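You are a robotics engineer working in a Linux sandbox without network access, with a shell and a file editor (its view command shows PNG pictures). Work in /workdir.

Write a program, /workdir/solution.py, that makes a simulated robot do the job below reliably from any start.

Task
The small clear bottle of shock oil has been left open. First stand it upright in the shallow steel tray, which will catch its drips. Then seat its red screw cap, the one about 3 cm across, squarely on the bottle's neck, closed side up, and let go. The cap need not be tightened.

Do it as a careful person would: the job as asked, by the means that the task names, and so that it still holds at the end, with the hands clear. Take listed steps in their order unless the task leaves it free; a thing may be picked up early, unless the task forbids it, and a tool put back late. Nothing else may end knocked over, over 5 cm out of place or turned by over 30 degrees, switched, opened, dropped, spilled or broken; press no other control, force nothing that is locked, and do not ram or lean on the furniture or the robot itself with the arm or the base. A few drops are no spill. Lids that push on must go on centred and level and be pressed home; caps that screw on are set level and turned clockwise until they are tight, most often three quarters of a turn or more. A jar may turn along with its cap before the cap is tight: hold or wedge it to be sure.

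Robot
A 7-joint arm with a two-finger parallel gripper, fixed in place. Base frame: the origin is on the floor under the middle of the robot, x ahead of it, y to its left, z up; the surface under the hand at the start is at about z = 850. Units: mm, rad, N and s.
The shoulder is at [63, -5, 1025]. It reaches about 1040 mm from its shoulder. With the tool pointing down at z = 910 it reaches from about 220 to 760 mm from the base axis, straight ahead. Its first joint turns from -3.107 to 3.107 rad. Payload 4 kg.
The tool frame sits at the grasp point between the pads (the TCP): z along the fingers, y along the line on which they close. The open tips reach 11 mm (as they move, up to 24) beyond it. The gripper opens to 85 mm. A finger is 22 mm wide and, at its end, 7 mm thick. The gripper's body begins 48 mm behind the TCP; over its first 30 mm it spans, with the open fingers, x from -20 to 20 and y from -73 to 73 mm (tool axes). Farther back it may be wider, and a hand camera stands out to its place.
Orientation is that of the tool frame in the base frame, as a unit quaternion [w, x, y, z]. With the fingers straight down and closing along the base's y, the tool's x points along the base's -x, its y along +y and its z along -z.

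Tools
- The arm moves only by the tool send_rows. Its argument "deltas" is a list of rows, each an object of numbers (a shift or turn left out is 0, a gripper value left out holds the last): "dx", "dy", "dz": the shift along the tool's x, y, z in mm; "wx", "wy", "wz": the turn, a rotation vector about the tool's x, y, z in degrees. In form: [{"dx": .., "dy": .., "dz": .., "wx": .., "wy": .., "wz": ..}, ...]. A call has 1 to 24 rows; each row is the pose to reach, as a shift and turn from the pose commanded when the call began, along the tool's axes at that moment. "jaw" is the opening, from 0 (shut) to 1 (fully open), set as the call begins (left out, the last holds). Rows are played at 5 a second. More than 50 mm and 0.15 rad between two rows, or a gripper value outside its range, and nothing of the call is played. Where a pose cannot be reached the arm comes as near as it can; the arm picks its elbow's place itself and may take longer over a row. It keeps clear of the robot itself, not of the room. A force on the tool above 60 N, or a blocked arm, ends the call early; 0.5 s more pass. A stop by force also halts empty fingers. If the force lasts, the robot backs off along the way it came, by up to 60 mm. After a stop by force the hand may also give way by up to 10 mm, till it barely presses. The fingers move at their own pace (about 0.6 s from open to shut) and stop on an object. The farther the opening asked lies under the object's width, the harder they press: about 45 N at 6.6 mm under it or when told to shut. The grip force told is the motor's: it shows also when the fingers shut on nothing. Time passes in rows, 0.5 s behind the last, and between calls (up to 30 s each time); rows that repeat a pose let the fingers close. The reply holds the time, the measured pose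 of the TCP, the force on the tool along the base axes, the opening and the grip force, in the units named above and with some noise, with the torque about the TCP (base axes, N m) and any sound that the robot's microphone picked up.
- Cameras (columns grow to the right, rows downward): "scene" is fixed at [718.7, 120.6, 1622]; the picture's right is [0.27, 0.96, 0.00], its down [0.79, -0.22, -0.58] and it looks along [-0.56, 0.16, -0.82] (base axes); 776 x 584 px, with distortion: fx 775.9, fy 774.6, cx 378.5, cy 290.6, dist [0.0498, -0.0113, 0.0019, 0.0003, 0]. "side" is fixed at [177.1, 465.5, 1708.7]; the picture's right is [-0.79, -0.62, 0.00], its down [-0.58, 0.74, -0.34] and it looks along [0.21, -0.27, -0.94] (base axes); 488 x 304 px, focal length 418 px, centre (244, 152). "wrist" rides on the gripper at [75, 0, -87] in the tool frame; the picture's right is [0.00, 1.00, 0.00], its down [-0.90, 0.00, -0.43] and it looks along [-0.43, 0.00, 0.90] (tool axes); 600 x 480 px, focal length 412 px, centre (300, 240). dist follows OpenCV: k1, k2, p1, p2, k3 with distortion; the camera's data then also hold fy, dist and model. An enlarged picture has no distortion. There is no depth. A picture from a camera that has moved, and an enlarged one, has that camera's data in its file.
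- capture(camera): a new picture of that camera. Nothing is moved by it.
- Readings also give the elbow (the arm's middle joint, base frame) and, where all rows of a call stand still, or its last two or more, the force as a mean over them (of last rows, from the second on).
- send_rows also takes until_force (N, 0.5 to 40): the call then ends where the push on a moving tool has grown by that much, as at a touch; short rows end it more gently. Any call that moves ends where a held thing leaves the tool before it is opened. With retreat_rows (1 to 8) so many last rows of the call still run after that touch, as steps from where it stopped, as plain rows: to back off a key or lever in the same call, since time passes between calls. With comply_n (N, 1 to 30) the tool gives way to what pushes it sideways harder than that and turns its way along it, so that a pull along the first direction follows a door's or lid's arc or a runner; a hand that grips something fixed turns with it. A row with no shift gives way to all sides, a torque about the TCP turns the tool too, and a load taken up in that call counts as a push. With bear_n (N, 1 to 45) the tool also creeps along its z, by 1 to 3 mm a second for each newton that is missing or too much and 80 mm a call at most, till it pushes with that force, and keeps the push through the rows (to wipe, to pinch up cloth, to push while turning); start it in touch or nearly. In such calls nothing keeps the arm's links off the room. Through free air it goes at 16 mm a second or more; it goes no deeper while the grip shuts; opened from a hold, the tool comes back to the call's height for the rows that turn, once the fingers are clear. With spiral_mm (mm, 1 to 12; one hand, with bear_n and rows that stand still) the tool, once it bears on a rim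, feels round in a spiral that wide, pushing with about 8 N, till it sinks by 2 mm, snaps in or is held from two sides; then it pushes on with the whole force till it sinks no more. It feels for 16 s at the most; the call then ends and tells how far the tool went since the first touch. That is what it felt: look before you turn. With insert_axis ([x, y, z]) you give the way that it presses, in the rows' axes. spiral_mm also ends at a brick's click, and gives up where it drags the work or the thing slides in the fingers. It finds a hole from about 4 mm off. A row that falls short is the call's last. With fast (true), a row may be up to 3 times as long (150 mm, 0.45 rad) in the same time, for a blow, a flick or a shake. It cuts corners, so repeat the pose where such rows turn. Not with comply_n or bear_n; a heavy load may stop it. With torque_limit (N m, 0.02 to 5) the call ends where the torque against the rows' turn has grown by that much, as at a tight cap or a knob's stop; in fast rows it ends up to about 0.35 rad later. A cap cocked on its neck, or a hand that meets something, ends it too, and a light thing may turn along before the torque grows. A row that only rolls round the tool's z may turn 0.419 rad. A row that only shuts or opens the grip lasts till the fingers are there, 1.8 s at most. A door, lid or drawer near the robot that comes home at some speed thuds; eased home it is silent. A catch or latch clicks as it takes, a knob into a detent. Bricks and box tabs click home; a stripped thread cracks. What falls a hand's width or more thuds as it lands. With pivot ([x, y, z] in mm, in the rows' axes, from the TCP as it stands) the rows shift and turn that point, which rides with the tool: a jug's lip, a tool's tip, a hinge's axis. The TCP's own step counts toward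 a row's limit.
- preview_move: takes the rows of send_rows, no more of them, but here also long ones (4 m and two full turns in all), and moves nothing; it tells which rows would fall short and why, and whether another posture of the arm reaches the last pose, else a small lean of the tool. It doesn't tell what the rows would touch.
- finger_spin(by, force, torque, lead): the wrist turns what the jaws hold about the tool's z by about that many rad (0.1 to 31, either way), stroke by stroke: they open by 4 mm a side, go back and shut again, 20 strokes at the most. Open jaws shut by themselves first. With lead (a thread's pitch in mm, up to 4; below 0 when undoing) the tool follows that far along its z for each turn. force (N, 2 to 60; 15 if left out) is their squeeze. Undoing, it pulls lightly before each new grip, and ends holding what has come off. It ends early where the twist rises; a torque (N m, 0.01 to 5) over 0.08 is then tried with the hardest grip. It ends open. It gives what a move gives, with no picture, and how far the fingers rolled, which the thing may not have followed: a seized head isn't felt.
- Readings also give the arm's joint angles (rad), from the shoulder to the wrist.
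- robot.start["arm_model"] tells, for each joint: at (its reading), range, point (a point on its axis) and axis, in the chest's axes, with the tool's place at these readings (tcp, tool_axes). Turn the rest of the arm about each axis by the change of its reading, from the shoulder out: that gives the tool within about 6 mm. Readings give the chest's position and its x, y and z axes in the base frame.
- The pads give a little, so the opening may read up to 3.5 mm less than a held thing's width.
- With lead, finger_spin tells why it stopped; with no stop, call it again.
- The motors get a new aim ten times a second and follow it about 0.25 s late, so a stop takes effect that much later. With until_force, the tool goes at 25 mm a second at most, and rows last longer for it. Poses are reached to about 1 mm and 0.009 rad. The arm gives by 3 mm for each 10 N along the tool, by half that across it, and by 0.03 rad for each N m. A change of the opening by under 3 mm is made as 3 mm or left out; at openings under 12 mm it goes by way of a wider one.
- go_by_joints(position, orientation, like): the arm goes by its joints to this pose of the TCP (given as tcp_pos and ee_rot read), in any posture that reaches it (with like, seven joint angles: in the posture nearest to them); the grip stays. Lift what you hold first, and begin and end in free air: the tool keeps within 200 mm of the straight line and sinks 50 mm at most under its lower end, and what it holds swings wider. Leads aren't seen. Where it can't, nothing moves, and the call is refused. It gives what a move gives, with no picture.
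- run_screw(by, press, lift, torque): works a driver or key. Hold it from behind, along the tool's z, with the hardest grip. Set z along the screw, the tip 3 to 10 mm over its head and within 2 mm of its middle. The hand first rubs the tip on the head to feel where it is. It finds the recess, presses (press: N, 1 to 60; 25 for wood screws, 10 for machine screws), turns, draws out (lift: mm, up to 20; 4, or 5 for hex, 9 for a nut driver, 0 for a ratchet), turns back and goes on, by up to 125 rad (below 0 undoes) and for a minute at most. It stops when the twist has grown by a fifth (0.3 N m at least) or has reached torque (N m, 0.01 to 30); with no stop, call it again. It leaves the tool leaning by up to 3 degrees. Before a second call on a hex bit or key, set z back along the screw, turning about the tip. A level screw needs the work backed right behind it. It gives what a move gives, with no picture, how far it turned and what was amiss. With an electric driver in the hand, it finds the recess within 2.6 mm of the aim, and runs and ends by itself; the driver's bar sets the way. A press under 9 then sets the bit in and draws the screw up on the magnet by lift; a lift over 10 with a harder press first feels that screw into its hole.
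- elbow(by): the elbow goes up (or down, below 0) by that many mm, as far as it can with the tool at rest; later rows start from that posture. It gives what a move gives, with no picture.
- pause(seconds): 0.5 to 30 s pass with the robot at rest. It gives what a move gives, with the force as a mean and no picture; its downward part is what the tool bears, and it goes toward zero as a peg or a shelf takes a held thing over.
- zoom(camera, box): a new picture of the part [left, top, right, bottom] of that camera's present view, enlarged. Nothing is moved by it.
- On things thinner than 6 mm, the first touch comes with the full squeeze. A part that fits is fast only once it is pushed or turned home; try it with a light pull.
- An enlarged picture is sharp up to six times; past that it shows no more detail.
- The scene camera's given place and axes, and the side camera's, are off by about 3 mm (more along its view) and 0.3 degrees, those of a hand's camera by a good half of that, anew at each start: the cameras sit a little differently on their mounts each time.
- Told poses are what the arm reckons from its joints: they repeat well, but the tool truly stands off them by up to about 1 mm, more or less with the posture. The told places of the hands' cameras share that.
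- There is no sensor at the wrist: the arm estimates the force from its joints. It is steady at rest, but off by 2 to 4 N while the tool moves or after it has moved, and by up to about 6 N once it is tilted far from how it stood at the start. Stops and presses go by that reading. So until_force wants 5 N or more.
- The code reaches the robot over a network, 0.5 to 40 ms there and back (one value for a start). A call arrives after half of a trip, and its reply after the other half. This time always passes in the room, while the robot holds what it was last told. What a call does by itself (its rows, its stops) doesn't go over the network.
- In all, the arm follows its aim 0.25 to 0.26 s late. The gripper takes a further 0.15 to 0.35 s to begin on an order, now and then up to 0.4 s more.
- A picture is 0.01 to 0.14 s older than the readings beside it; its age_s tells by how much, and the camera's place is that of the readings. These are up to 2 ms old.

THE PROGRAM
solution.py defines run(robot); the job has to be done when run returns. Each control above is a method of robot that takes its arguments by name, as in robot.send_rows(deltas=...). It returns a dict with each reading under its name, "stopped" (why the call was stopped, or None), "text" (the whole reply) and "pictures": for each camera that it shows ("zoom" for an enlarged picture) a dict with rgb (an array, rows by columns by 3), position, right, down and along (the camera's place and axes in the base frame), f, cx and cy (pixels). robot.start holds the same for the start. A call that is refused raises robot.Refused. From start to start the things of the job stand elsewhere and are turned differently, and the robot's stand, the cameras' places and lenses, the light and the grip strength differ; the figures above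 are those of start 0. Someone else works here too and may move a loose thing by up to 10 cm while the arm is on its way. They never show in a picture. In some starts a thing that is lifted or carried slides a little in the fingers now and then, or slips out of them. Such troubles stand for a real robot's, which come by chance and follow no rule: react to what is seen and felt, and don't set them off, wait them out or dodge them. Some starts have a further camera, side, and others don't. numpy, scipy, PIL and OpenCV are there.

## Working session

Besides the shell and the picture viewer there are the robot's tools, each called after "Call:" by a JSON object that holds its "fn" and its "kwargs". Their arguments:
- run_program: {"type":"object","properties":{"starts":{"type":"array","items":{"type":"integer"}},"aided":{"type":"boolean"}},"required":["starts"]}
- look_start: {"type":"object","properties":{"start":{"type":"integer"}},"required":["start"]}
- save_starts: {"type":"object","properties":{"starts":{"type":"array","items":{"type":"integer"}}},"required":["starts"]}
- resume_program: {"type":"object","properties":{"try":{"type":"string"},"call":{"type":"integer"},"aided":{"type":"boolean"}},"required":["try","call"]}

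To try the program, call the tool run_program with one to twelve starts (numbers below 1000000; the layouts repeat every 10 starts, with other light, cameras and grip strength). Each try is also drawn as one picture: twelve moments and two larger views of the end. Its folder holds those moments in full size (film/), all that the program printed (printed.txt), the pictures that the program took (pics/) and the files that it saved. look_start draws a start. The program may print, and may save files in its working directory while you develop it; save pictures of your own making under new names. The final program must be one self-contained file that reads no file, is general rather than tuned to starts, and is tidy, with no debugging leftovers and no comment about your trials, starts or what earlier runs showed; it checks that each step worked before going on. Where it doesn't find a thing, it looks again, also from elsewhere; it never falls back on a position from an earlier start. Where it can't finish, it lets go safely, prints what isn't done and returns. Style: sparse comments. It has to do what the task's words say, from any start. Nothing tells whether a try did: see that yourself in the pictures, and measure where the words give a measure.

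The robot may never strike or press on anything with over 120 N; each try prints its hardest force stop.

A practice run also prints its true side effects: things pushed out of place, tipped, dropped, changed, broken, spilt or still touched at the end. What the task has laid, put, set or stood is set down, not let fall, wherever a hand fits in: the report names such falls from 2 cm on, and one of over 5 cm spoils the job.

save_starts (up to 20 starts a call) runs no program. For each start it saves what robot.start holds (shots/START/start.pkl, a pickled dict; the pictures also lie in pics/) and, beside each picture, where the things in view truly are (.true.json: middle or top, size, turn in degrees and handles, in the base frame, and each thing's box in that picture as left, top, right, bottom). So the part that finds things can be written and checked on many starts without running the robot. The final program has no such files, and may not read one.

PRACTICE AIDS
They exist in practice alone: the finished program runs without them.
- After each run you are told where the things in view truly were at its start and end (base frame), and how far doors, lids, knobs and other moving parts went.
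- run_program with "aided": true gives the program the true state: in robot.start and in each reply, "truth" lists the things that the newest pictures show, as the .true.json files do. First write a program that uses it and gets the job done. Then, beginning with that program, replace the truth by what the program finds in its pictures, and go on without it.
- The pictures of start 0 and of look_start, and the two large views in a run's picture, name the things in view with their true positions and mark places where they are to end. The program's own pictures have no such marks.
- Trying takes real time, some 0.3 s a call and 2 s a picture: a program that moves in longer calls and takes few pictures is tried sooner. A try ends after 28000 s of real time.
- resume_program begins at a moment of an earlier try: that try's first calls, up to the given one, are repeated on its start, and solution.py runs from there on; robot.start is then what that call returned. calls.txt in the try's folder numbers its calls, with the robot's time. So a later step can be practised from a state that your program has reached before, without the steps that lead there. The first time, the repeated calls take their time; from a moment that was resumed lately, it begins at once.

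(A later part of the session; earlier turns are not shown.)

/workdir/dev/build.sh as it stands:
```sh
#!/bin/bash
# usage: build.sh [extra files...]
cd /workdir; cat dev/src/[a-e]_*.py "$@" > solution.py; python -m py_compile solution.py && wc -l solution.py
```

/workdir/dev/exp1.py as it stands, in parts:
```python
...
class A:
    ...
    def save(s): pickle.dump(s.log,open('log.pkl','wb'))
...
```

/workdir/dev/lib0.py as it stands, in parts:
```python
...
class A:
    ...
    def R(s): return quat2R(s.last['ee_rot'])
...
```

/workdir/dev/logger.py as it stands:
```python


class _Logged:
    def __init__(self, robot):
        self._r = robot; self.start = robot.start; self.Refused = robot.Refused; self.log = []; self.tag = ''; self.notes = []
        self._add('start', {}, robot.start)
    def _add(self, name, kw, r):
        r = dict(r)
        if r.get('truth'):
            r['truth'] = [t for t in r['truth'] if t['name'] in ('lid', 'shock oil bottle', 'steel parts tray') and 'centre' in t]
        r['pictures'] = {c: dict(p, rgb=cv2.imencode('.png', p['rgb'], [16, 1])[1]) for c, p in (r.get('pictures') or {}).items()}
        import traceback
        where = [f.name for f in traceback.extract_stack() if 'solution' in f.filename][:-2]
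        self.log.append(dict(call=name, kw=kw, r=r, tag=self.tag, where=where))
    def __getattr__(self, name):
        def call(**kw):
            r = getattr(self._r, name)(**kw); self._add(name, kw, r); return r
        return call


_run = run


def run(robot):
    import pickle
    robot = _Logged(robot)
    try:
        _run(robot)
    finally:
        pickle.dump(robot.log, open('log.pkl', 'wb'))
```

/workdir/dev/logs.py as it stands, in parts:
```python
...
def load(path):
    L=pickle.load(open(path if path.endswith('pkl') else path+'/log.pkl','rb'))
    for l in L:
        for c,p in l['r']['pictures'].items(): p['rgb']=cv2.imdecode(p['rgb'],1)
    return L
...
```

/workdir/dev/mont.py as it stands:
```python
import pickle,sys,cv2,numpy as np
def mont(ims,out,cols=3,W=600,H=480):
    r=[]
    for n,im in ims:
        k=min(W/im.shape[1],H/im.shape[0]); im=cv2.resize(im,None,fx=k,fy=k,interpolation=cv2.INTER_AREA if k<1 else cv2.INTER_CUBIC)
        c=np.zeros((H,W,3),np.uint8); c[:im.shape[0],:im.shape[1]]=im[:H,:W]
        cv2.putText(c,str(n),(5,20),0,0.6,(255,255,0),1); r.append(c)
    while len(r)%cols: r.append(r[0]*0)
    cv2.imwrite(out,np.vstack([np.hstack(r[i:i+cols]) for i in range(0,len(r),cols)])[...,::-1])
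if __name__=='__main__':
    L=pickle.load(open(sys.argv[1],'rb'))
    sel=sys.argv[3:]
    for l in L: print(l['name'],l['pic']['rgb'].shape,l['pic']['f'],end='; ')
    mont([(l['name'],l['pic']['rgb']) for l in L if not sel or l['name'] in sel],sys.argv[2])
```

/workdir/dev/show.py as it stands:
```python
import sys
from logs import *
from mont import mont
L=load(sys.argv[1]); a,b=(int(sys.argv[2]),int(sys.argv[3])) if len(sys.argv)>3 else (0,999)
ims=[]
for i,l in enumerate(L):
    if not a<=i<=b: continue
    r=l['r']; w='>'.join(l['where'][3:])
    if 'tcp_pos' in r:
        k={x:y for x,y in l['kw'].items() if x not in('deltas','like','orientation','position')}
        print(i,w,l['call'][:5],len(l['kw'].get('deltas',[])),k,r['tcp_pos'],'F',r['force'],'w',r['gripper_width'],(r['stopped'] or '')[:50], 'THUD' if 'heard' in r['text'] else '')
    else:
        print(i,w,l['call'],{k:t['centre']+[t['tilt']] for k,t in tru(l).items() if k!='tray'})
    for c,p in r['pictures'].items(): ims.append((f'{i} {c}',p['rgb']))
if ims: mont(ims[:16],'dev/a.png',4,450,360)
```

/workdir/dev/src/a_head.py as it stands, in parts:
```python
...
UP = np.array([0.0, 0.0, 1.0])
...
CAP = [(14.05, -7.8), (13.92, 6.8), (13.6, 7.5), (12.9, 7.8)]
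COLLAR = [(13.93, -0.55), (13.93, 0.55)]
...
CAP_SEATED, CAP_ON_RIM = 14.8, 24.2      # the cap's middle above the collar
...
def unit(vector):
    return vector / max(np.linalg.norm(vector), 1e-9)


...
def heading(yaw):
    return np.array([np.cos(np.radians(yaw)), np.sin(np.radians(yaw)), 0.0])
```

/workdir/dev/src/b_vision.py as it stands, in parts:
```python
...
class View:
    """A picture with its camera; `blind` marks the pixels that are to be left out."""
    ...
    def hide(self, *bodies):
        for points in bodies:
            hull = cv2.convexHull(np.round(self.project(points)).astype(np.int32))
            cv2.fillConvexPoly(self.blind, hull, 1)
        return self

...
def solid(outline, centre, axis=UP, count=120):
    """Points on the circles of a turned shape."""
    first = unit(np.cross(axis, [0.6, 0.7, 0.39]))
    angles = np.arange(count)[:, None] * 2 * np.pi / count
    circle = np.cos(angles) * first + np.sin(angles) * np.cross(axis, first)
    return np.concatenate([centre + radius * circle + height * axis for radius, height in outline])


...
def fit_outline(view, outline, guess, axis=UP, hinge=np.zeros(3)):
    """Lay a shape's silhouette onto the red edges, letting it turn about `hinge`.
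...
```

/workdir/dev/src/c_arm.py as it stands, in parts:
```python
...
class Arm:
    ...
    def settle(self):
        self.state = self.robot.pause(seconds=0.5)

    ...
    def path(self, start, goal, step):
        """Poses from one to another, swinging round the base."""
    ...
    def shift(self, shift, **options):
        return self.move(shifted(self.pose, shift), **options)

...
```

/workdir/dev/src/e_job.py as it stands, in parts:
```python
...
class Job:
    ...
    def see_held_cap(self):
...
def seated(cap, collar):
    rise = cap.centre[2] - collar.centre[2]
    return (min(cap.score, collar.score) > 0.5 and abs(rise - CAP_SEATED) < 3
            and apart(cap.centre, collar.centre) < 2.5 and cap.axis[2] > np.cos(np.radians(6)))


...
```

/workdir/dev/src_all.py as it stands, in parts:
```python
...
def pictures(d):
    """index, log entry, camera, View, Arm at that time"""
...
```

```bash
cd /workdir; cat dev/logs.py; python dev/show.py 012_start21 50 90 | cut -c1-220; sed -n 1,60p runs/012_start21/printed.txt
```

```text
import pickle,cv2,numpy as np,glob,sys
def load(path):
    L=pickle.load(open(path if path.endswith('pkl') else path+'/log.pkl','rb'))
    for l in L:
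        for c,p in l['r']['pictures'].items(): p['rgb']=cv2.imdecode(p['rgb'],1)
    return L
def tru(l):
    return {{'lid':'cap','shock oil bottle':'bot','steel parts tray':'tray'}[t['name']]:t for t in l['r'].get('truth') or []}
if __name__=='__main__':
  for d in sys.argv[1:]:
    L=pickle.load(open(d+'/log.pkl','rb')); print('==',d); prev={}; st=None; ptcp=None
    for l in L:
        r=l['r']
        if 'tcp_pos' in r:
            st=r
            extra=[x for x in r['text'].split('\n') if not x.startswith(('clock','tcp_pos','ee_rot','force','moment','gripper_','joint','elbow','chest','stopped in row','mean force'))]
            if extra: print('   ',l['tag'],extra)
        if l['call'] in('capture','start'):
            T=tru(l); s=''
            for k,t in T.items():
                c=np.array(t['centre']+[t['tilt']])
                held=(k=='bot' and l['tag'] in('bot_lift','bot_mid','bot_over','bot_set')) or (k=='cap' and l['tag'] in('cap_lift','cap_up','seat_high','seat_low','seat'))
                if held:
                    rel=c[2]-st['tcp_pos'][2]
                    if abs(rel-prev.get(k+'r',rel))>1.4 or c[3]>1: s+=f" SLIDE {k} rel {prev.get(k+'r',0):.1f}->{rel:.1f} {c} w{st['gripper_width']}"
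                    prev[k+'r']=rel
                else:
                    if k in prev and np.abs(c-prev[k]).max()>2.5: s+=f" MOVED {k} {prev[k]}->{c}"
                    prev[k+'r']=c[2]-st['tcp_pos'][2]
                prev[k]=c
            if l['tag']=='seat': s+=f" seat: {T['cap']['centre']} {T['bot']['centre']}"
            if s: print('   ',l['tag'],st['clock'],s)
see tray [474.1 490.9 870. ] 0.98
see bottle [500.8 365.8 944.8] 1.0
pose [500. 366. 953.  10.  10.] -30 0 0
see bottle [499.7 365.  946.7] 0.99
pose [474. 491. 955.  20.  10.] -30 0 0
carry 0
see tray [474.1 490.9 870. ] 0.97
see bottle [472.9 491.6 948.6] 1.0
see tray [474.7 490.9 870. ] 0.97
see cap [601.2 250.7 857.5] 1.0
pose [601. 251. 858.  -5.  10.] -30 0 0
see cap [601.6 249.8 858.2] 0.97
pose [473. 492. 988.  20.  10.] -30 0 0
carry 0 0 0 0
see bottle [473.  491.6 948.5] 0.83
miss [ -0.23  -0.71 -12.44] -1.1 0.99 1.0
miss [-0.96 -0.46  0.32] -1.0 0.98 1.0
miss [ 0.48 -0.37 -0.21] -0.9 0.98 1.0
miss [-0.43  0.28  0.22] -1.1 0.96 1.0
miss [ 0.43 -0.34  0.12] -1.1 0.94 1.0
miss [-0.46  0.29  0.31] -1.2 0.97 1.0
miss [0.4  0.42 0.08] -1.0 0.97 0.99
miss [0.33 0.39 0.1 ] -1.1 0.96 1.0
miss [-0.22 -0.34 -0.88] -1.0 0.97 1.0
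miss [-0.21 -0.3   0.15] -1.0 0.98 1.0
miss [0.31 0.44 0.17] -1.0 0.98 1.0
miss [-0.16 -0.31  0.32] -0.9 0.96 0.99
miss [ 0.88  0.78 -0.49] -1.3 0.96 1.0
miss [-0.19 -0.87 -0.21] -1.3 0.99 1.0
miss [ 0.44 -0.03 -0.43] -1.2 0.96 0.99
miss [-0.37  0.59  1.03] -1.2 0.97 1.0
miss [-0.04 -0.79 -0.24] -1.2 0.97 1.0
miss [ 0.47 -0.02 -0.27] -1.2 0.97 1.0
final Sighting(centre=array([473.84635399, 491.63511035, 963.26860272]), axis=array([0.00723937, 0.00482102, 0.99996217]), score=0.8416666666666667) Sighting(centre=array([473.25400673, 491.45102141, 948.5592721 ]), axis=array([0., 0., 1.]), score=1.0)
Done: the bottle stands in the tray and its cap sits on the neck.Traceback (most recent call last):
  File "/workdir/dev/show.py", line 4, in <module>
    L=load(sys.argv[1]); a,b=(int(sys.argv[2]),int(sys.argv[3])) if len(sys.argv)>3 else (0,999)
  File "/workdir/dev/logs.py", line 3, in load
    L=pickle.load(open(path if path.endswith('pkl') else path+'/log.pkl','rb'))
                  ~~~~^^^^^^^^^^^^^^^^^^^^^^^^^^^^^^^^^^^^^^^^^^^^^^^^^^^^^^^^
FileNotFoundError: [Errno 2] No such file or directory: '012_start21/log.pkl'
```

```bash
cd /workdir; python dev/show.py runs/012_start21 48 110 | cut -c1-220
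```

```text
48 cap_bottle>take>see>measure>magnify zoom {'bot': [474.0, 491.0, 908.0, 0], 'cap': [602.0, 249.0, 858.0, 0]}
49 cap_bottle>take>move>play send_ 2 {} [598.3, 250.5, 915.8] F [0.2, 0.9, 0.9] w 50.4  
50 cap_bottle>take>move>play send_ 9 {'until_force': 8.0} [598.1, 251.0, 876.6] F [0.1, 1.5, -0.1] w 50.4  
51 cap_bottle>take>move>play>settle pause 0 {'seconds': 0.5} [598.1, 251.0, 876.8] F [0.3, 1.7, 0.1] w 50.4  
52 cap_bottle>take>jaw send_ 2 {'jaw': 0.2858823529411765} [598.1, 251.1, 876.9] F [0.2, 1.7, 0.0] w 27.5  
53 cap_bottle>shift>move>play send_ 3 {} [598.4, 250.6, 894.2] F [0.5, 1.1, -2.1] w 27.5  
54 cap_bottle>carry>move>play send_ 10 {} [523.4, 388.8, 894.7] F [-0.1, 1.1, 0.2] w 27.5  
55 cap_bottle>move>play send_ 6 {} [523.7, 388.7, 1006.3] F [0.6, 1.2, 0.2] w 27.5  
56 cap_bottle>move>play send_ 7 {} [469.2, 489.7, 1007.1] F [0.3, 0.8, -0.7] w 27.5  
57 cap_bottle>move>play>settle pause 0 {'seconds': 0.5} [469.3, 489.7, 1007.2] F [0.4, 0.8, -0.7] w 27.5  
58 cap_bottle>see>look capture {'bot': [474.0, 491.0, 908.0, 0], 'cap': [473.0, 491.0, 988.0, 0]}
59 cap_bottle>see>measure>magnify zoom {'bot': [474.0, 491.0, 908.0, 0], 'cap': [473.0, 491.0, 988.0, 0]}
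60 cap_bottle>seat_cap>line_up>see_held_cap>see_cap_over_collar>look capture {'bot': [474.0, 491.0, 908.0, 0], 'cap': [473.0, 491.0, 988.0, 0]}
61 cap_bottle>seat_cap>line_up>see_held_cap>see_cap_over_collar>magnify zoom {'bot': [474.0, 491.0, 908.0, 0], 'cap': [473.0, 491.0, 988.0, 0]}
62 cap_bottle>seat_cap>line_up>shift>move>play send_ 3 {} [470.0, 489.4, 994.5] F [0.0, -0.5, 1.4] w 27.5  
63 cap_bottle>seat_cap>line_up>see_held_cap>see_cap_over_collar>look capture {'bot': [474.0, 491.0, 908.0, 0], 'cap': [474.0, 491.0, 976.0, 0]}
64 cap_bottle>seat_cap>line_up>see_held_cap>see_cap_over_collar>magnify zoom {'bot': [474.0, 491.0, 908.0, 0], 'cap': [474.0, 491.0, 976.0, 0]}
65 cap_bottle>seat_cap>line_up>shift>move>play send_ 2 {} [468.7, 489.5, 995.3] F [0.5, -0.6, 0.5] w 27.5  
66 cap_bottle>seat_cap>line_up>see_held_cap>see_cap_over_collar>look capture {'bot': [474.0, 491.0, 908.0, 0], 'cap': [473.0, 491.0, 976.0, 0]}
67 cap_bottle>seat_cap>line_up>see_held_cap>see_cap_over_collar>magnify zoom {'bot': [474.0, 491.0, 908.0, 0], 'cap': [473.0, 491.0, 976.0, 0]}
68 cap_bottle>seat_cap>line_up>shift>move>play send_ 2 {} [469.4, 488.8, 994.8] F [0.2, -0.5, 0.3] w 27.5  
69 cap_bottle>seat_cap>line_up>see_held_cap>see_cap_over_collar>look capture {'bot': [474.0, 491.0, 908.0, 0], 'cap': [474.0, 490.0, 976.0, 0]}
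70 cap_bottle>seat_cap>line_up>see_held_cap>see_cap_over_collar>magnify zoom {'bot': [474.0, 491.0, 908.0, 0], 'cap': [474.0, 490.0, 976.0, 0]}
71 cap_bottle>seat_cap>line_up>shift>move>play send_ 2 {} [468.5, 489.4, 994.8] F [0.3, -0.9, 0.4] w 27.5  
72 cap_bottle>seat_cap>line_up>see_held_cap>see_cap_over_collar>look capture {'bot': [474.0, 491.0, 908.0, 0], 'cap': [473.0, 491.0, 976.0, 0]}
73 cap_bottle>seat_cap>line_up>see_held_cap>see_cap_over_collar>magnify zoom {'bot': [474.0, 491.0, 908.0, 0], 'cap': [473.0, 491.0, 976.0, 0]}
74 cap_bottle>seat_cap>line_up>shift>move>play send_ 2 {} [469.3, 488.7, 995.1] F [0.1, -0.9, -0.1] w 27.5  
75 cap_bottle>seat_cap>line_up>see_held_cap>see_cap_over_collar>look capture {'bot': [474.0, 491.0, 908.0, 0], 'cap': [474.0, 490.0, 976.0, 0]}
76 cap_bottle>seat_cap>line_up>see_held_cap>see_cap_over_collar>magnify zoom {'bot': [474.0, 491.0, 908.0, 0], 'cap': [474.0, 490.0, 976.0, 0]}
77 cap_bottle>seat_cap>line_up>shift>move>play send_ 2 {} [468.5, 489.3, 994.8] F [0.5, -0.7, -0.4] w 27.5  
78 cap_bottle>seat_cap>shift>move>play send_ 12 {'until_force': 5.0} [468.6, 489.5, 991.6] F [-0.2, 0.2, 0.4] w 27.5 stopped in row 6: the force on the tool changed by 
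79 cap_bottle>seat_cap>shift>move>play>settle pause 0 {'seconds': 0.5} [468.1, 488.5, 991.9] F [0.4, 0.9, -0.5] w 27.5  
80 cap_bottle>seat_cap>see_held_cap>see_cap_over_collar>look capture {'bot': [474.0, 491.0, 908.0, 0], 'cap': [473.0, 490.0, 973.0, 0]}
81 cap_bottle>seat_cap>see_held_cap>see_cap_over_collar>magnify zoom {'bot': [474.0, 491.0, 908.0, 0], 'cap': [473.0, 490.0, 973.0, 0]}
82 cap_bottle>seat_cap>shift>move>play send_ 3 {} [468.6, 488.8, 994.9] F [0.2, 1.1, -1.3] w 27.5  
83 cap_bottle>seat_cap>line_up>see_held_cap>see_cap_over_collar>look capture {'bot': [474.0, 491.0, 908.0, 0], 'cap': [473.0, 490.0, 976.0, 0]}
84 cap_bottle>seat_cap>line_up>see_held_cap>see_cap_over_collar>magnify zoom {'bot': [474.0, 491.0, 908.0, 0], 'cap': [473.0, 490.0, 976.0, 0]}
85 cap_bottle>seat_cap>line_up>shift>move>play send_ 2 {} [468.7, 488.8, 995.0] F [0.3, 1.1, -1.5] w 27.5  
86 cap_bottle>seat_cap>line_up>see_held_cap>see_cap_over_collar>look capture {'bot': [474.0, 491.0, 908.0, 0], 'cap': [473.0, 490.0, 976.0, 0]}
87 cap_bottle>seat_cap>line_up>see_held_cap>see_cap_over_collar>magnify zoom {'bot': [474.0, 491.0, 908.0, 0], 'cap': [473.0, 490.0, 976.0, 0]}
88 cap_bottle>seat_cap>line_up>shift>move>play send_ 2 {} [469.2, 489.5, 995.7] F [0.1, 0.8, -0.7] w 27.5  
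89 cap_bottle>seat_cap>line_up>see_held_cap>see_cap_over_collar>look capture {'bot': [474.0, 491.0, 908.0, 0], 'cap': [473.0, 491.0, 977.0, 0]}
90 cap_bottle>seat_cap>line_up>see_held_cap>see_cap_over_collar>magnify zoom {'bot': [474.0, 491.0, 908.0, 0], 'cap': [473.0, 491.0, 977.0, 0]}
91 cap_bottle>seat_cap>line_up>shift>move>play send_ 2 {} [469.2, 489.5, 994.9] F [0.3, 0.7, -0.5] w 27.5  
92 cap_bottle>seat_cap>line_up>see_held_cap>see_cap_over_collar>look capture {'bot': [474.0, 491.0, 908.0, 0], 'cap': [473.0, 491.0, 976.0, 0]}
93 cap_bottle>seat_cap>line_up>see_held_cap>see_cap_over_collar>magnify zoom {'bot': [474.0, 491.0, 908.0, 0], 'cap': [473.0, 491.0, 976.0, 0]}
94 cap_bottle>seat_cap>line_up>shift>move>play send_ 2 {} [468.6, 488.7, 995.0] F [0.6, 0.6, -0.2] w 27.5  
95 cap_bottle>seat_cap>line_up>see_held_cap>see_cap_over_collar>look capture {'bot': [474.0, 491.0, 908.0, 0], 'cap': [473.0, 490.0, 976.0, 0]}
96 cap_bottle>seat_cap>line_up>see_held_cap>see_cap_over_collar>magnify zoom {'bot': [474.0, 491.0, 908.0, 0], 'cap': [473.0, 490.0, 976.0, 0]}
97 cap_bottle>seat_cap>line_up>shift>move>play send_ 2 {} [469.3, 489.5, 994.6] F [-0.4, 0.1, -0.3] w 27.5  
98 cap_bottle>seat_cap>line_up>see_held_cap>see_cap_over_collar>look capture {'bot': [474.0, 491.0, 908.0, 0], 'cap': [473.0, 491.0, 976.0, 0]}
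99 cap_bottle>seat_cap>line_up>see_held_cap>see_cap_over_collar>magnify zoom {'bot': [474.0, 491.0, 908.0, 0], 'cap': [473.0, 491.0, 976.0, 0]}
100 cap_bottle>seat_cap>line_up>shift>move>play send_ 2 {} [468.5, 488.7, 996.0] F [0.0, 0.3, 0.0] w 27.5  
101 cap_bottle>seat_cap>shift>move>play send_ 12 {'until_force': 5.0} [469.0, 489.5, 991.7] F [-1.8, 0.5, 1.1] w 27.5 stopped in row 6: the force on the tool changed by 
102 cap_bottle>seat_cap>shift>move>play>settle pause 0 {'seconds': 0.5} [469.0, 489.4, 991.7] F [-1.8, 0.5, 1.2] w 27.5  
103 cap_bottle>seat_cap>see_held_cap>see_cap_over_collar>look capture {'bot': [475.0, 491.0, 909.0, 0], 'cap': [473.0, 491.0, 973.0, 0]}
104 cap_bottle>seat_cap>see_held_cap>see_cap_over_collar>magnify zoom {'bot': [475.0, 491.0, 909.0, 0], 'cap': [473.0, 491.0, 973.0, 0]}
105 cap_bottle>seat_cap>shift>move>play send_ 3 {} [468.6, 488.2, 995.2] F [-1.8, 0.8, -0.1] w 27.5  
106 cap_bottle>seat_cap>shift>move>play>settle pause 0 {'seconds': 0.5} [468.7, 488.3, 995.6] F [-1.8, 0.7, -0.2] w 27.5  
107 cap_bottle>seat_cap>line_up>see_held_cap>see_cap_over_collar>look capture {'bot': [474.0, 491.0, 908.0, 0], 'cap': [473.0, 490.0, 977.0, 0]}
108 cap_bottle>seat_cap>line_up>see_held_cap>see_cap_over_collar>magnify zoom {'bot': [474.0, 491.0, 908.0, 0], 'cap': [473.0, 490.0, 977.0, 0]}
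109 cap_bottle>seat_cap>line_up>shift>move>play send_ 2 {} [469.8, 489.9, 995.3] F [-1.8, 0.0, 0.2] w 27.5  
110 cap_bottle>seat_cap>line_up>see_held_cap>see_cap_over_collar>look capture {'bot': [474.0, 491.0, 908.0, 0], 'cap': [474.0, 492.0, 976.0, 0]}
```

```bash
cd /workdir; cat > dev/exp_seat.py <<'EOF'


_seat = Job.seat_cap


def _exp(self):
    import pickle
    arm = self.arm
    rng = np.random.default_rng(int(abs(arm.pose[0]) * 10))
    out = []
    def rel(cap, collar):
        d = cap.centre - collar.centre
        return [d @ heading(arm.pose[3]), d @ heading(arm.pose[3] + 90), d[2], np.degrees(np.arcsin(cap.axis @ heading(arm.pose[3]))), cap.score, collar.score]
    cap, collar = self.see_held_cap()
    for k in range(26):
        nudge = rng.uniform(-1.6, 1.6) * heading(arm.pose[3]) + rng.uniform(-1.2, 1.2) * heading(arm.pose[3] + 90)
        arm.shift(collar.centre + (CAP_ON_RIM + 2.5) * UP + nudge - cap.centre, step=8)
        arm.settle()
        cap, collar = self.see_held_cap()
        a = rel(cap, collar); p0 = arm.point; c0 = collar.centre
        arm.shift((CAP_SEATED - CAP_ON_RIM - 7) * UP, step=1.5, touch=5.0)
        cap, collar = self.see_held_cap()
        b = rel(cap, collar); d = arm.point - p0; dc = collar.centre - c0
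        out.append(a + b + [d @ heading(arm.pose[3]), d @ heading(arm.pose[3] + 90), d[2], dc @ heading(arm.pose[3]), dc @ heading(arm.pose[3] + 90), arm.pose[3], arm.pose[4], self.arm.robot.log.__len__()])
        np.save("trials.npy", np.array(out))
        arm.shift((CAP_ON_RIM + 3 - (cap.centre - collar.centre)[2]) * UP, step=3)
        cap, collar = self.see_held_cap()
    _seat(self)


Job.seat_cap = _exp
_print = print
def print(*a):
    if a[0] not in ("see", "miss", "pose", "carry", "final"): _print(*a)
EOF
dev/build.sh dev/exp_seat.py dev/logger.py
```

```text
851 solution.py
```

Call:
{"fn": "run_program", "kwargs": {"starts": [20,21,24,26], "aided": true}}

```text
start 20: the program ran to its end; ended at 161 s after 147 calls; force stops 0; side effects: none; picture: runs/013_start20/film.png
truly, at the start (base frame, mm): shock oil bottle middle [455.0, 391.0, 906.0], turned -8.0 degrees; steel parts tray top [314.0, 399.0, 852.0], turned -45.0 degrees; lid middle [441.0, 158.0, 858.0], turned -45.0 degrees; steel parts tray middle [314.0, 399.0, 860.0], turned -45.0 degrees
truly, at the end (base frame, mm): shock oil bottle middle [441.0, 157.0, 906.0], turned -21.0 degrees; steel parts tray top [314.0, 399.0, 852.0], turned -45.0 degrees; lid middle [441.0, 157.0, 961.0], turned -45.0 degrees
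truly, parts that move: front right wheel turns from 0 (shut) to 360 (open) degrees: -0 at the start, -0 to -0 on the way, -0 at the end; right steering knuckle turns from 0 (shut) to 28 (open) degrees: 0 at the start, 0 to 0 on the way, 0 at the end; steering tie rod turns from 0 (shut) to 30 (open) degrees: -0 at the start, -0 to -0 on the way, -0 at the end; steering servo arm turns from 0 (shut) to 30 (open) degrees: 0 at the start, 0 to 0 on the way, 0 at the end; battery strap turns from 0 (shut) to 180 (open) degrees: 180 at the start, 180 to 180 on the way, 180 at the end; front left wheel turns from 0 (shut) to 360 (open) degrees: -0 at the start, -0 to -0 on the way, -0 at the end; radio power switch slides from 0 (shut) to 10 (open) mm: 0 at the start, 0 to 0 on the way, 0 at the end
Looking again: stopped in row 9: the held thing left the tool; the commanded pose is now the measured one
Looking again: the cap or the neck is not where it should be
Not done: the bottle is not in the tray and not capped (the bottle is not to be found).

start 21: the program ran to its end; ended at 668 s after 560 calls; force stops 0; side effects: none; picture: runs/013_start21/film.png
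truly, at the start (base frame, mm): shock oil bottle middle [501.0, 364.0, 906.0], turned -175.0 degrees; steel parts tray top [475.0, 490.0, 852.0], turned -45.0 degrees; lid middle [602.0, 249.0, 858.0], turned -45.0 degrees; steering tie rod middle [741.0, 342.0, 957.0], turned to -0.0 degrees (shut 0.0, open 30.0)
truly, at the end (base frame, mm): shock oil bottle middle [602.0, 250.0, 906.0], turned 170.0 degrees; steel parts tray top [475.0, 490.0, 852.0], turned -45.0 degrees; lid middle [602.0, 250.0, 961.0], turned -45.0 degrees
truly, parts that move: steering tie rod turns from 0 (shut) to 30 (open) degrees: -0 at the start, -0 to -0 on the way, -0 at the end; front right wheel turns from 0 (shut) to 360 (open) degrees: -0 at the start, -0 to -0 on the way, -0 at the end; battery strap turns from 0 (shut) to 180 (open) degrees: 180 at the start, 180 to 180 on the way, 180 at the end; radio power switch slides from 0 (shut) to 10 (open) mm: 0 at the start, 0 to 0 on the way, 0 at the end; steering stick turns from 0 (shut) to 25 (open) degrees: -0 at the start, -0 to -0 on the way, -0 at the end; front left wheel turns from 0 (shut) to 360 (open) degrees: -0 at the start, -0 to -0 on the way, -0 at the end; steering servo arm turns from 0 (shut) to 30 (open) degrees: 0 at the start, 0 to 0 on the way, 0 at the end; left steering knuckle turns from 0 (shut) to 28 (open) degrees: 0 at the start, 0 to 0 on the way, 0 at the end
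Looking again: the cap or the neck is not where it should be
Looking again: the arm does not reach its pose
Looking again: the arm does not reach its pose
Looking again: the arm does not reach its pose
Looking again: the arm does not reach its pose
Looking again: the arm does not reach its pose
Looking again: the arm does not reach its pose
Looking again: the arm does not reach its pose
Looking again: the arm does not reach its pose
Looking again: the arm does not reach its pose
Not done: the bottle is not in the tray and not capped (too many setbacks).

start 24: the program ran to its end; ended at 2 s after 3 calls; force stops 0; side effects: none; picture: runs/013_start24/film.png
truly, at the start (base frame, mm): shock oil bottle middle [452.0, 246.0, 906.0], turned -107.0 degrees; steel parts tray top [343.0, 357.0, 852.0], turned -45.0 degrees; lid middle [470.0, 117.0, 858.0], turned -45.0 degrees; steel parts tray middle [343.0, 357.0, 860.0], turned -45.0 degrees
truly, at the end (base frame, mm): shock oil bottle middle [452.0, 246.0, 906.0], turned -107.0 degrees; steel parts tray top [343.0, 357.0, 852.0], turned -45.0 degrees; lid middle [470.0, 117.0, 858.0], turned -45.0 degrees; steel parts tray middle [343.0, 357.0, 860.0], turned -45.0 degrees
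Not done: the bottle is not in the tray and not capped (it found no way there; nothing moved).

start 26: the program ran to its end; ended at 559 s after 447 calls; force stops 0; side effects: none; picture: runs/013_start26/film.png
truly, at the start (base frame, mm): shock oil bottle middle [503.0, 306.0, 906.0], turned -76.0 degrees; steel parts tray top [493.0, 508.0, 852.0], turned -45.0 degrees; lid middle [621.0, 268.0, 858.0], turned -45.0 degrees
truly, at the end (base frame, mm): shock oil bottle middle [620.0, 268.0, 906.0], turned -86.0 degrees; steel parts tray top [493.0, 508.0, 852.0], turned -45.0 degrees; lid middle [620.0, 268.0, 961.0], turned -45.0 degrees
truly, parts that move: front right wheel turns from 0 (shut) to 360 (open) degrees: -0 at the start, -0 to -0 on the way, -0 at the end; right steering knuckle turns from 0 (shut) to 28 (open) degrees: 0 at the start, 0 to 0 on the way, 0 at the end; battery strap turns from 0 (shut) to 180 (open) degrees: 180 at the start, 180 to 180 on the way, 180 at the end; radio power switch slides from 0 (shut) to 10 (open) mm: 0 at the start, 0 to 0 on the way, 0 at the end; steering stick turns from 0 (shut) to 25 (open) degrees: -0 at the start, -0 to -0 on the way, -0 at the end; steering tie rod turns from 0 (shut) to 30 (open) degrees: -0 at the start, -0 to -0 on the way, -0 at the end; steering servo arm turns from 0 (shut) to 30 (open) degrees: 0 at the start, 0 to 0 on the way, 0 at the end; front left wheel turns from 0 (shut) to 360 (open) degrees: -0 at the start, -0 to -0 on the way, -0 at the end
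Looking again: the cap or the neck is not where it should be
Looking again: the arm does not reach its pose
Looking again: the arm does not reach its pose
Looking again: the arm does not reach its pose
Looking again: the arm does not reach its pose
Looking again: the arm does not reach its pose
Looking again: the arm does not reach its pose
Looking again: the arm does not reach its pose
Looking again: the arm does not reach its pose
Looking again: the arm does not reach its pose
Not done: the bottle is not in the tray and not capped (too many setbacks).
```

```bash
cd /workdir; for s in 20 21 26; do python -c "
import numpy as np
np.set_printoptions(precision=2,suppress=True,linewidth=200)
print(np.load('runs/013_start$s/trials.npy'))"; done; python dev/show.py runs/013_start26 58 100 | cut -c1-220
```

```text
[[ -0.1   -0.19  26.43  -0.65   0.85   1.    -0.02  -0.12  23.62  -0.98   0.89   1.    -0.35   0.86  -2.58  -0.13   0.56  27.66  10.19  71.  ]
 [  1.36  -0.68  26.31  -1.24   0.86   1.     0.78  -0.06  14.73  -0.75   0.85   1.     0.09  -0.21 -12.31   0.61  -0.67  27.65  10.05  82.  ]
 [  0.79  -0.05  14.7   -0.75   0.71   1.     0.78  -0.06  14.74  -0.88   0.77   1.    -0.     0.35 -15.99   0.23   0.53  27.65  10.05  92.  ]]
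[[ -1.37  -0.97  26.83  -0.88   0.96   1.    -1.47  -0.82  23.45  -1.14   0.94   1.    -0.19   0.06  -3.68   0.19  -0.2   19.79  10.04  67.  ]
 [ -0.22  -1.31  27.45  -1.13   0.97   1.     0.13  -1.18  23.35  -1.2    0.93   1.     0.43   0.5   -3.92   0.15   0.35  19.75   9.77  78.  ]
 [ -1.21  -0.64  26.55  -1.01   0.97   1.    -0.9   -0.29  23.43  -0.95   0.96   1.     0.51   0.24  -3.1    0.13   0.31  19.75   9.77  89.  ]
 [ -0.88  -0.38  27.01  -1.15   0.96   0.99  -2.27   0.4   23.46  -0.77   0.93   1.    -1.27   0.61  -3.5    0.17   0.08  19.78   9.8  101.  ]
 [ -0.1   -1.    26.9   -0.82   0.97   0.99  -0.28  -0.95  23.47  -1.09   0.93   1.    -0.09   0.03  -3.4    0.12   0.14  19.75   9.77 112.  ]
 [  0.98  -0.09  27.42  -0.96   0.98   0.99   0.81  -0.    14.59  -0.57   0.88   1.    -0.06   0.13 -13.2   -0.04   0.12  19.75   9.77 123.  ]]
[[  1.78   0.01  27.05  -1.41   0.9    1.     1.26   0.04  14.53  -1.42   0.92   1.     0.05  -0.48 -12.46   0.64   0.23  19.67  20.36  70.  ]]
58 cap_bottle>_exp>shift>move>play send_ 3 {} [489.0, 508.7, 994.4] F [1.9, 0.5, -0.1] w 27.5  
59 cap_bottle>_exp>settle pause 0 {'seconds': 0.5} [489.0, 508.7, 994.9] F [1.9, 0.5, -0.1] w 27.5  
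60 cap_bottle>_exp>see_held_cap>see_cap_over_collar>look capture {'bot': [494.0, 510.0, 908.0, 0], 'cap': [494.0, 510.0, 976.0, 0]}
61 cap_bottle>_exp>see_held_cap>see_cap_over_collar>magnify zoom {'bot': [494.0, 510.0, 908.0, 0], 'cap': [494.0, 510.0, 976.0, 0]}
62 cap_bottle>_exp>shift>move>play send_ 12 {'until_force': 5.0} [489.0, 508.7, 982.3] F [1.4, 1.0, 3.6] w 27.5  
63 cap_bottle>_exp>shift>move>play>settle pause 0 {'seconds': 0.5} [489.0, 508.7, 982.3] F [1.4, 1.0, 3.5] w 27.5  
64 cap_bottle>_exp>shift>move>play send_ 4 {'until_force': 5.0} [489.5, 508.6, 982.3] F [0.9, 0.8, 7.4] w 27.5  
65 cap_bottle>_exp>shift>move>play>settle pause 0 {'seconds': 0.5} [489.9, 508.3, 982.1] F [1.0, 0.9, 7.4] w 27.5  
66 cap_bottle>_exp>shift>move>play send_ 4 {'until_force': 5.0} [489.0, 508.0, 982.3] F [1.1, 0.8, 0.7] w 27.5 stopped in row 4: the force on the tool changed by 
67 cap_bottle>_exp>shift>move>play>settle pause 0 {'seconds': 0.5} [489.1, 508.2, 982.4] F [1.1, 0.7, 0.5] w 27.5  
68 cap_bottle>_exp>see_held_cap>see_cap_over_collar>look capture {'bot': [494.0, 510.0, 908.0, 0], 'cap': [495.0, 510.0, 963.0, 0]}
69 cap_bottle>_exp>see_held_cap>see_cap_over_collar>magnify zoom {'bot': [494.0, 510.0, 908.0, 0], 'cap': [495.0, 510.0, 963.0, 0]}
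70 cap_bottle>_exp>shift>move>play send_ 6 {} [488.8, 508.4, 994.4] F [1.5, 2.0, -1.5] w 27.5  
71 cap_bottle>_exp>see_held_cap>see_cap_over_collar>look capture {'bot': [494.0, 511.0, 920.0, 0], 'cap': [494.0, 511.0, 975.0, 0]}
72 cap_bottle>_exp>see_held_cap>see_cap_over_collar>magnify zoom {'bot': [494.0, 511.0, 921.0, 0], 'cap': [494.0, 511.0, 976.0, 0]}
73 let_go>shift>move>play send_ 3 {} [489.0, 509.1, 1009.9] F [1.5, 0.5, -2.1] w 27.5  
74 let_go>move>play send_ 16 {} [614.4, 268.5, 1010.0] F [2.5, 2.0, -0.8] w 27.5  
75 let_go>set_down>move>play send_ 24 {'until_force': 5.0} [615.5, 268.8, 980.5] F [1.9, 1.3, 0.1] w 27.5 stopped in row 8: the force on the tool changed by 
76 let_go>set_down>move>play>settle pause 0 {'seconds': 0.5} [615.5, 268.9, 980.5] F [1.9, 1.2, 0.3] w 27.5  
77 let_go>release>jaw send_ 2 {'jaw': 0.5882352941176471} [615.4, 268.9, 980.5] F [2.1, 1.4, -0.2] w 49.6  
78 let_go>release>shift>move>play send_ 6 {} [614.8, 268.6, 1022.5] F [2.0, 1.8, -0.8] w 49.6  
79 let_go>move>play send_ 4 {} [615.4, 269.1, 1107.0] F [1.6, 1.9, -0.3] w 49.6  
80 stand_bottle>find>go_over>move>play send_ 2 {} [615.5, 269.0, 1108.1] F [1.3, 1.5, -0.8] w 50.0  
81 stand_bottle>find>go_over>move>play send_ 10 {} [441.1, 490.8, 1108.2] F [2.2, 2.6, -0.5] w 49.6  
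82 stand_bottle>find>see>look capture {'bot': [620.0, 268.0, 906.0, 0], 'cap': [620.0, 268.0, 961.0, 0]}
83 stand_bottle>find>go_over>move>play send_ 2 {} [441.0, 490.9, 1108.2] F [2.1, 2.6, -0.5] w 49.6  
84 stand_bottle>find>go_over>move>play send_ 2 {} [441.0, 490.9, 1108.2] F [2.2, 2.6, -0.5] w 49.6  
85 stand_bottle>find>see>look capture {'bot': [620.0, 268.0, 906.0, 0], 'cap': [620.0, 268.0, 961.0, 0]}
86 stand_bottle>find>leads>look capture {'bot': [620.0, 268.0, 906.0, 0], 'cap': [620.0, 268.0, 961.0, 0]}
87 stand_bottle>find>leads>look capture {'bot': [620.0, 268.0, 906.0, 0], 'cap': [620.0, 268.0, 961.0, 0]}
88 stand_bottle>find>leads>go_over>move>play send_ 2 {} [440.2, 491.7, 1107.6] F [0.7, 1.6, 0.0] w 49.6  
89 stand_bottle>find>leads>go_over>move>play send_ 8 {} [306.9, 357.2, 1209.1] F [0.9, 0.7, 0.2] w 50.0  
90 stand_bottle>find>leads>look capture {'bot': [620.0, 268.0, 906.0, 0], 'cap': [620.0, 268.0, 961.0, 0]}
91 stand_bottle>find>go_over>move>play send_ 2 {} [306.1, 358.2, 1208.6] F [1.7, 1.3, 0.7] w 49.6  
92 stand_bottle>find>go_over>move>play send_ 11 {} [565.7, 272.9, 1107.9] F [2.1, 0.2, -1.2] w 49.6  
93 stand_bottle>find>go_over>move>play>settle pause 0 {'seconds': 0.5} [565.2, 273.1, 1108.1] F [2.2, 0.2, -1.1] w 49.6  
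94 stand_bottle>find>see>look capture {'bot': [620.0, 268.0, 906.0, 0], 'cap': [620.0, 268.0, 961.0, 0]}
95 stand_bottle>find>leads>go_over>move>play send_ 2 {} [565.2, 273.3, 1109.0] F [1.8, 0.3, -0.6] w 49.6  
96 stand_bottle>find>leads>go_over>move>play send_ 7 {} [467.3, 152.0, 1208.5] F [1.2, 1.9, 0.4] w 50.0  
97 stand_bottle>find>leads>look capture {'bot': [620.0, 268.0, 906.0, 0], 'cap': [620.0, 268.0, 961.0, 0]}
98 stand_bottle>find>leads>look capture {'bot': [620.0, 268.0, 906.0, 0], 'cap': [620.0, 268.0, 961.0, 0]}
99 stand_bottle>find>leads>look capture {'bot': [620.0, 268.0, 906.0, 0], 'cap': [620.0, 268.0, 961.0, 0]}
100 stand_bottle>find>leads>go_over>move>play send_ 2 {} [467.7, 152.3, 1208.1] F [0.9, 1.5, 0.1] w 49.6  
```

```bash
cd /workdir; python - <<'EOF'
import json,glob
for s in (0,1,5,13):
    t=json.load(open(glob.glob(f'shots/{s}/pics/*scene*.true.json')[0]))
    for x in (t if isinstance(t,list) else t.get('things',t)):
        if x['name'] in('lid','shock oil bottle'): print(s,x)
EOF
cat > dev/t_seated.py <<'EOF'
exec(open('/workdir/dev/src_all.py').read())
import os
out=[]
for d in sorted(glob.glob('runs/01[1-9]_*')):
    if not os.path.exists(d+'/log.pkl'): continue
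    n=0
    for i,l,c,v in pictures(d):
        if c!='zoom' or 'see_cap_over_collar' not in l['where'] or 'cap' not in v.T or 'bot' not in v.T: continue
        dz=v.T['cap'][2]-v.T['bot'][2]
        kind='seat' if dz<57 else 'rim' if dz<=65 else 'hover'
        out.append((d,i,kind,v))
pickle.dump([(d,i,k,v.__dict__) for d,i,k,v in out if k!='hover' ],open('dev/seated.pkl','wb'))
for d,i,k,v in out:
    if k!='hover': print(d,i,k,v.width,v.T['cap'],v.T['bot'],round(np.degrees(np.arctan2(-v.R[2,0],-v.R[2,2]))))
EOF
python dev/t_seated.py
```

```text
0 {'name': 'shock oil bottle', 'centre': [455.0, 391.0, 906.0], 'size': [42.0, 42.0, 113.0], 'yaw': -8.0, 'tilt': 0, 'foot_top_z': [850.0, 963.0], 'box': [541, 404, 599, 481]}
0 {'name': 'lid', 'centre': [441.0, 159.0, 858.0], 'size': [28.0, 28.0, 16.0], 'yaw': -45.0, 'tilt': 0, 'foot_top_z': [850.0, 866.0], 'box': [329, 489, 358, 521]}
1 {'name': 'shock oil bottle', 'centre': [501.0, 364.0, 906.0], 'size': [42.0, 42.0, 113.0], 'yaw': -175.0, 'tilt': 0, 'foot_top_z': [850.0, 963.0], 'box': [443, 333, 484, 405]}
1 {'name': 'lid', 'centre': [602.0, 249.0, 858.0], 'size': [28.0, 28.0, 16.0], 'yaw': -45.0, 'tilt': 0, 'foot_top_z': [850.0, 866.0], 'box': [450, 493, 477, 523]}
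5 {'name': 'shock oil bottle', 'centre': [544.0, 460.0, 906.0], 'size': [42.0, 42.0, 113.0], 'yaw': 108.0, 'tilt': 0, 'foot_top_z': [850.0, 963.0], 'box': [291, 476, 348, 591]}
5 {'name': 'lid', 'centre': [506.0, 153.0, 858.0], 'size': [28.0, 28.0, 16.0], 'yaw': -45.0, 'tilt': 0, 'foot_top_z': [850.0, 866.0], 'box': [222, 350, 248, 376]}
13 {'name': 'shock oil bottle', 'centre': [633.0, 120.0, 906.0], 'size': [42.0, 42.0, 113.0], 'yaw': -132.0, 'tilt': 0, 'foot_top_z': [850.0, 963.0], 'box': [413, 472, 468, 591]}
13 {'name': 'lid', 'centre': [654.0, 230.0, 858.0], 'size': [28.0, 28.0, 16.0], 'yaw': -45.0, 'tilt': 0, 'foot_top_z': [850.0, 866.0], 'box': [521, 498, 554, 533]}
runs/012_start20 75 rim 27.7 [ 315.  399.  973.] [ 316.  399.  909.] 10
runs/012_start20 98 seat 27.7 [ 315.  399.  964.] [ 315.  400.  909.] 10
runs/012_start20 102 seat 49.5 [ 315.  400.  963.] [ 315.  400.  908.] 10
runs/012_start21 81 rim 27.5 [ 473.  490.  973.] [ 474.  491.  908.] 10
runs/012_start21 104 rim 27.5 [ 473.  491.  973.] [ 475.  491.  909.] 10
runs/012_start21 128 seat 27.5 [ 474.  491.  964.] [ 474.  491.  909.] 10
runs/012_start21 132 seat 49.5 [ 474.  491.  963.] [ 474.  491.  908.] 10
runs/013_start20 70 rim 27.7 [ 309.  399.  973.] [ 310.  399.  909.] 10
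runs/013_start20 81 seat 27.7 [ 311.  398.  964.] [ 311.  398.  909.] 10
runs/013_start20 84 seat 27.7 [ 311.  398.  976.] [ 311.  398.  921.] 10
runs/013_start20 88 seat 27.7 [ 310.  397.  988.] [ 311.  397.  933.] 10
runs/013_start20 91 seat 27.7 [ 310.  398.  972.] [ 311.  398.  917.] 10
runs/013_start20 94 seat 27.7 [ 311.  397.  984.] [ 311.  397.  929.] 10
runs/013_start20 98 seat 27.7 [ 310.  397.  996.] [ 310.  397.  941.] 10
runs/013_start20 101 seat 27.7 [ 310.  397.  979.] [ 310.  397.  924.] 10
runs/013_start21 66 rim 27.5 [ 473.  489.  973.] [ 475.  490.  908.] 10
runs/013_start21 77 rim 27.5 [ 475.  489.  973.] [ 475.  491.  909.] 10
runs/013_start21 88 rim 27.5 [ 474.  490.  973.] [ 475.  490.  909.] 10
runs/013_start21 100 rim 27.5 [ 472.  490.  973.] [ 476.  490.  909.] 10
runs/013_start21 111 rim 27.5 [ 474.  489.  973.] [ 475.  490.  908.] 10
runs/013_start21 122 seat 27.5 [ 475.  490.  963.] [ 475.  490.  909.] 10
runs/013_start21 125 seat 27.5 [ 475.  491.  976.] [ 475.  491.  921.] 10
runs/013_start21 129 seat 27.5 [ 476.  490.  988.] [ 476.  490.  933.] 10
runs/013_start21 132 seat 27.5 [ 476.  489.  972.] [ 476.  489.  917.] 10
runs/013_start26 69 seat 27.5 [ 495.  510.  963.] [ 494.  510.  908.] 20
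runs/013_start26 72 seat 27.5 [ 494.  511.  976.] [ 494.  511.  921.] 20
```

```bash
cd /workdir; cat > dev/t_cal3.py <<'EOF'
exec(open('/workdir/dev/src_all.py').read())
S=pickle.load(open('dev/seated.pkl','rb'))
V=[]
for d,i,k,dd in S:
    v=View.__new__(View); v.__dict__.update(dd); v.name=f'{d[5:]}:{i}'; v.kind=k; V.append(v)
def fit(v,CAP,COLLAR):
    v.blind[:]=0
    g=v.T['cap'].copy()
    cap=fit_outline(v,CAP,g,UP,v.R[:,1]); cap=fit_outline(v,CAP,cap.centre,cap.axis,v.R[:,1])
    v.hide(solid(1.04*np.array(CAP),cap.centre,cap.axis),*v.fingers)
    col=fit_outline(v,COLLAR,v.T['bot']+[0,0,40]); col=fit_outline(v,COLLAR,col.centre)
    return cap,col
if __name__=='__main__':
  for CAPx in ([(14.05,-7.8),(13.92,6.8),(13.6,7.5),(12.9,7.8)],[(13.95,-7.8),(13.85,6.8),(13.5,7.5),(12.8,7.8)],[(13.93,-7.8),(13.93,6.8),(13.6,7.5),(12.9,7.8)],[(13.93,-7.8),(13.93,6.4),(13.5,7.4),(12.6,7.8)]):
    print(CAPx)
    for v in V:
        if v.kind!='seat' or v.T['bot'][2]>912: continue
        cap,col=fit(v,CAPx,COLLAR)
        h=unit(np.cross(v.R[:,1],UP)); dd=cap.centre-col.centre
        print('  ',v.name,v.width,np.array([dd@h,dd@np.cross(UP,h),dd[2],np.degrees(np.arcsin(cap.axis@h))]),round(cap.score,2))
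EOF
python dev/t_cal3.py
```

```text
[(14.05, -7.8), (13.92, 6.8), (13.6, 7.5), (12.9, 7.8)]
   012_start20:98 27.7 [ 0.96 -0.04 14.55 -1.45] 0.92
   012_start20:102 49.5 [ 0.58 -0.   14.84  1.19] 0.82
   012_start21:128 27.5 [ 0.75 -0.   14.66 -0.79] 0.88
   012_start21:132 49.5 [ 0.58 -0.03 14.79  1.5 ] 0.84
   013_start20:81 27.7 [ 0.79 -0.06 14.72 -0.75] 0.85
   013_start21:122 27.5 [ 0.8   0.   14.6  -0.55] 0.88
   013_start26:69 27.5 [ 1.27  0.04 14.52 -1.43] 0.92
[(13.95, -7.8), (13.85, 6.8), (13.5, 7.5), (12.8, 7.8)]
   012_start20:98 27.7 [ 3.64 -3.09  0.36 -0.05] 0.61
   012_start20:102 49.5 [-10.2   -2.53  25.96 -16.33] 0.48
   012_start21:128 27.5 [ 0.23 -0.01 15.16 -0.63] 0.88
   012_start21:132 49.5 [ 0.07 -0.04 15.5   1.6 ] 0.84
   013_start20:81 27.7 [ 0.26 -0.04 15.24 -0.59] 0.84
   013_start21:122 27.5 [ 0.28 -0.   15.12 -0.4 ] 0.88
   013_start26:69 27.5 [ 0.7   0.04 14.92 -1.26] 0.92
[(13.93, -7.8), (13.93, 6.8), (13.6, 7.5), (12.9, 7.8)]
   012_start20:98 27.7 [ -9.32  -3.    18.12 -14.41] 0.55
   012_start20:102 49.5 [-10.06  -2.52  25.67 -16.28] 0.49
   012_start21:128 27.5 [ 0.38  0.   14.95 -0.72] 0.88
   012_start21:132 49.5 [ 0.26 -0.03 15.12  0.21] 0.84
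   013_start20:81 27.7 [ 0.44 -0.05 14.99 -0.77] 0.85
   013_start21:122 27.5 [ 0.42  0.   14.92 -0.49] 0.88
   013_start26:69 27.5 [ 0.8   0.03 14.8  -1.26] 0.93
[(13.93, -7.8), (13.93, 6.4), (13.5, 7.4), (12.6, 7.8)]
   012_start20:98 27.7 [ 4.01 -3.09 -0.21  1.04] 0.61
   012_start20:102 49.5 [ -9.6   -2.53  25.3  -13.28] 0.47
   012_start21:128 27.5 [ 0.08  0.   15.36 -0.89] 0.87
   012_start21:132 49.5 [-0.06 -0.04 15.74  1.28] 0.84
   013_start20:81 27.7 [ 0.11 -0.05 15.43 -0.91] 0.86
   013_start21:122 27.5 [ 0.14  0.   15.29 -0.77] 0.85
   013_start26:69 27.5 [ 0.47  0.02 15.12 -1.48] 0.93
```

```bash
cd /workdir; cat > dev/t_cal4.py <<'EOF'
exec(open('/workdir/dev/t_cal3.py').read().split("if __name__")[0])
use=[v for v in V if v.kind=='seat' and v.T['bot'][2]<=912]
ims=[]
for v in use:
    cap,col=fit(v,CAP,COLLAR); v.cap,v.col=cap,col
    im=cv2.resize(v.rgb.astype(np.uint8),None,fx=1,fy=1)
    ims.append((v.name,im))
mont([ims[i] for i in (0,1,2,3,5,6)],'dev/a.png',3,620,496)
pickle.dump([v.__dict__ for v in use],open('dev/seated2.pkl','wb'))
print(use[0].rgb.shape)
EOF
python dev/t_cal4.py
```

```text
(480, 600, 3)
```

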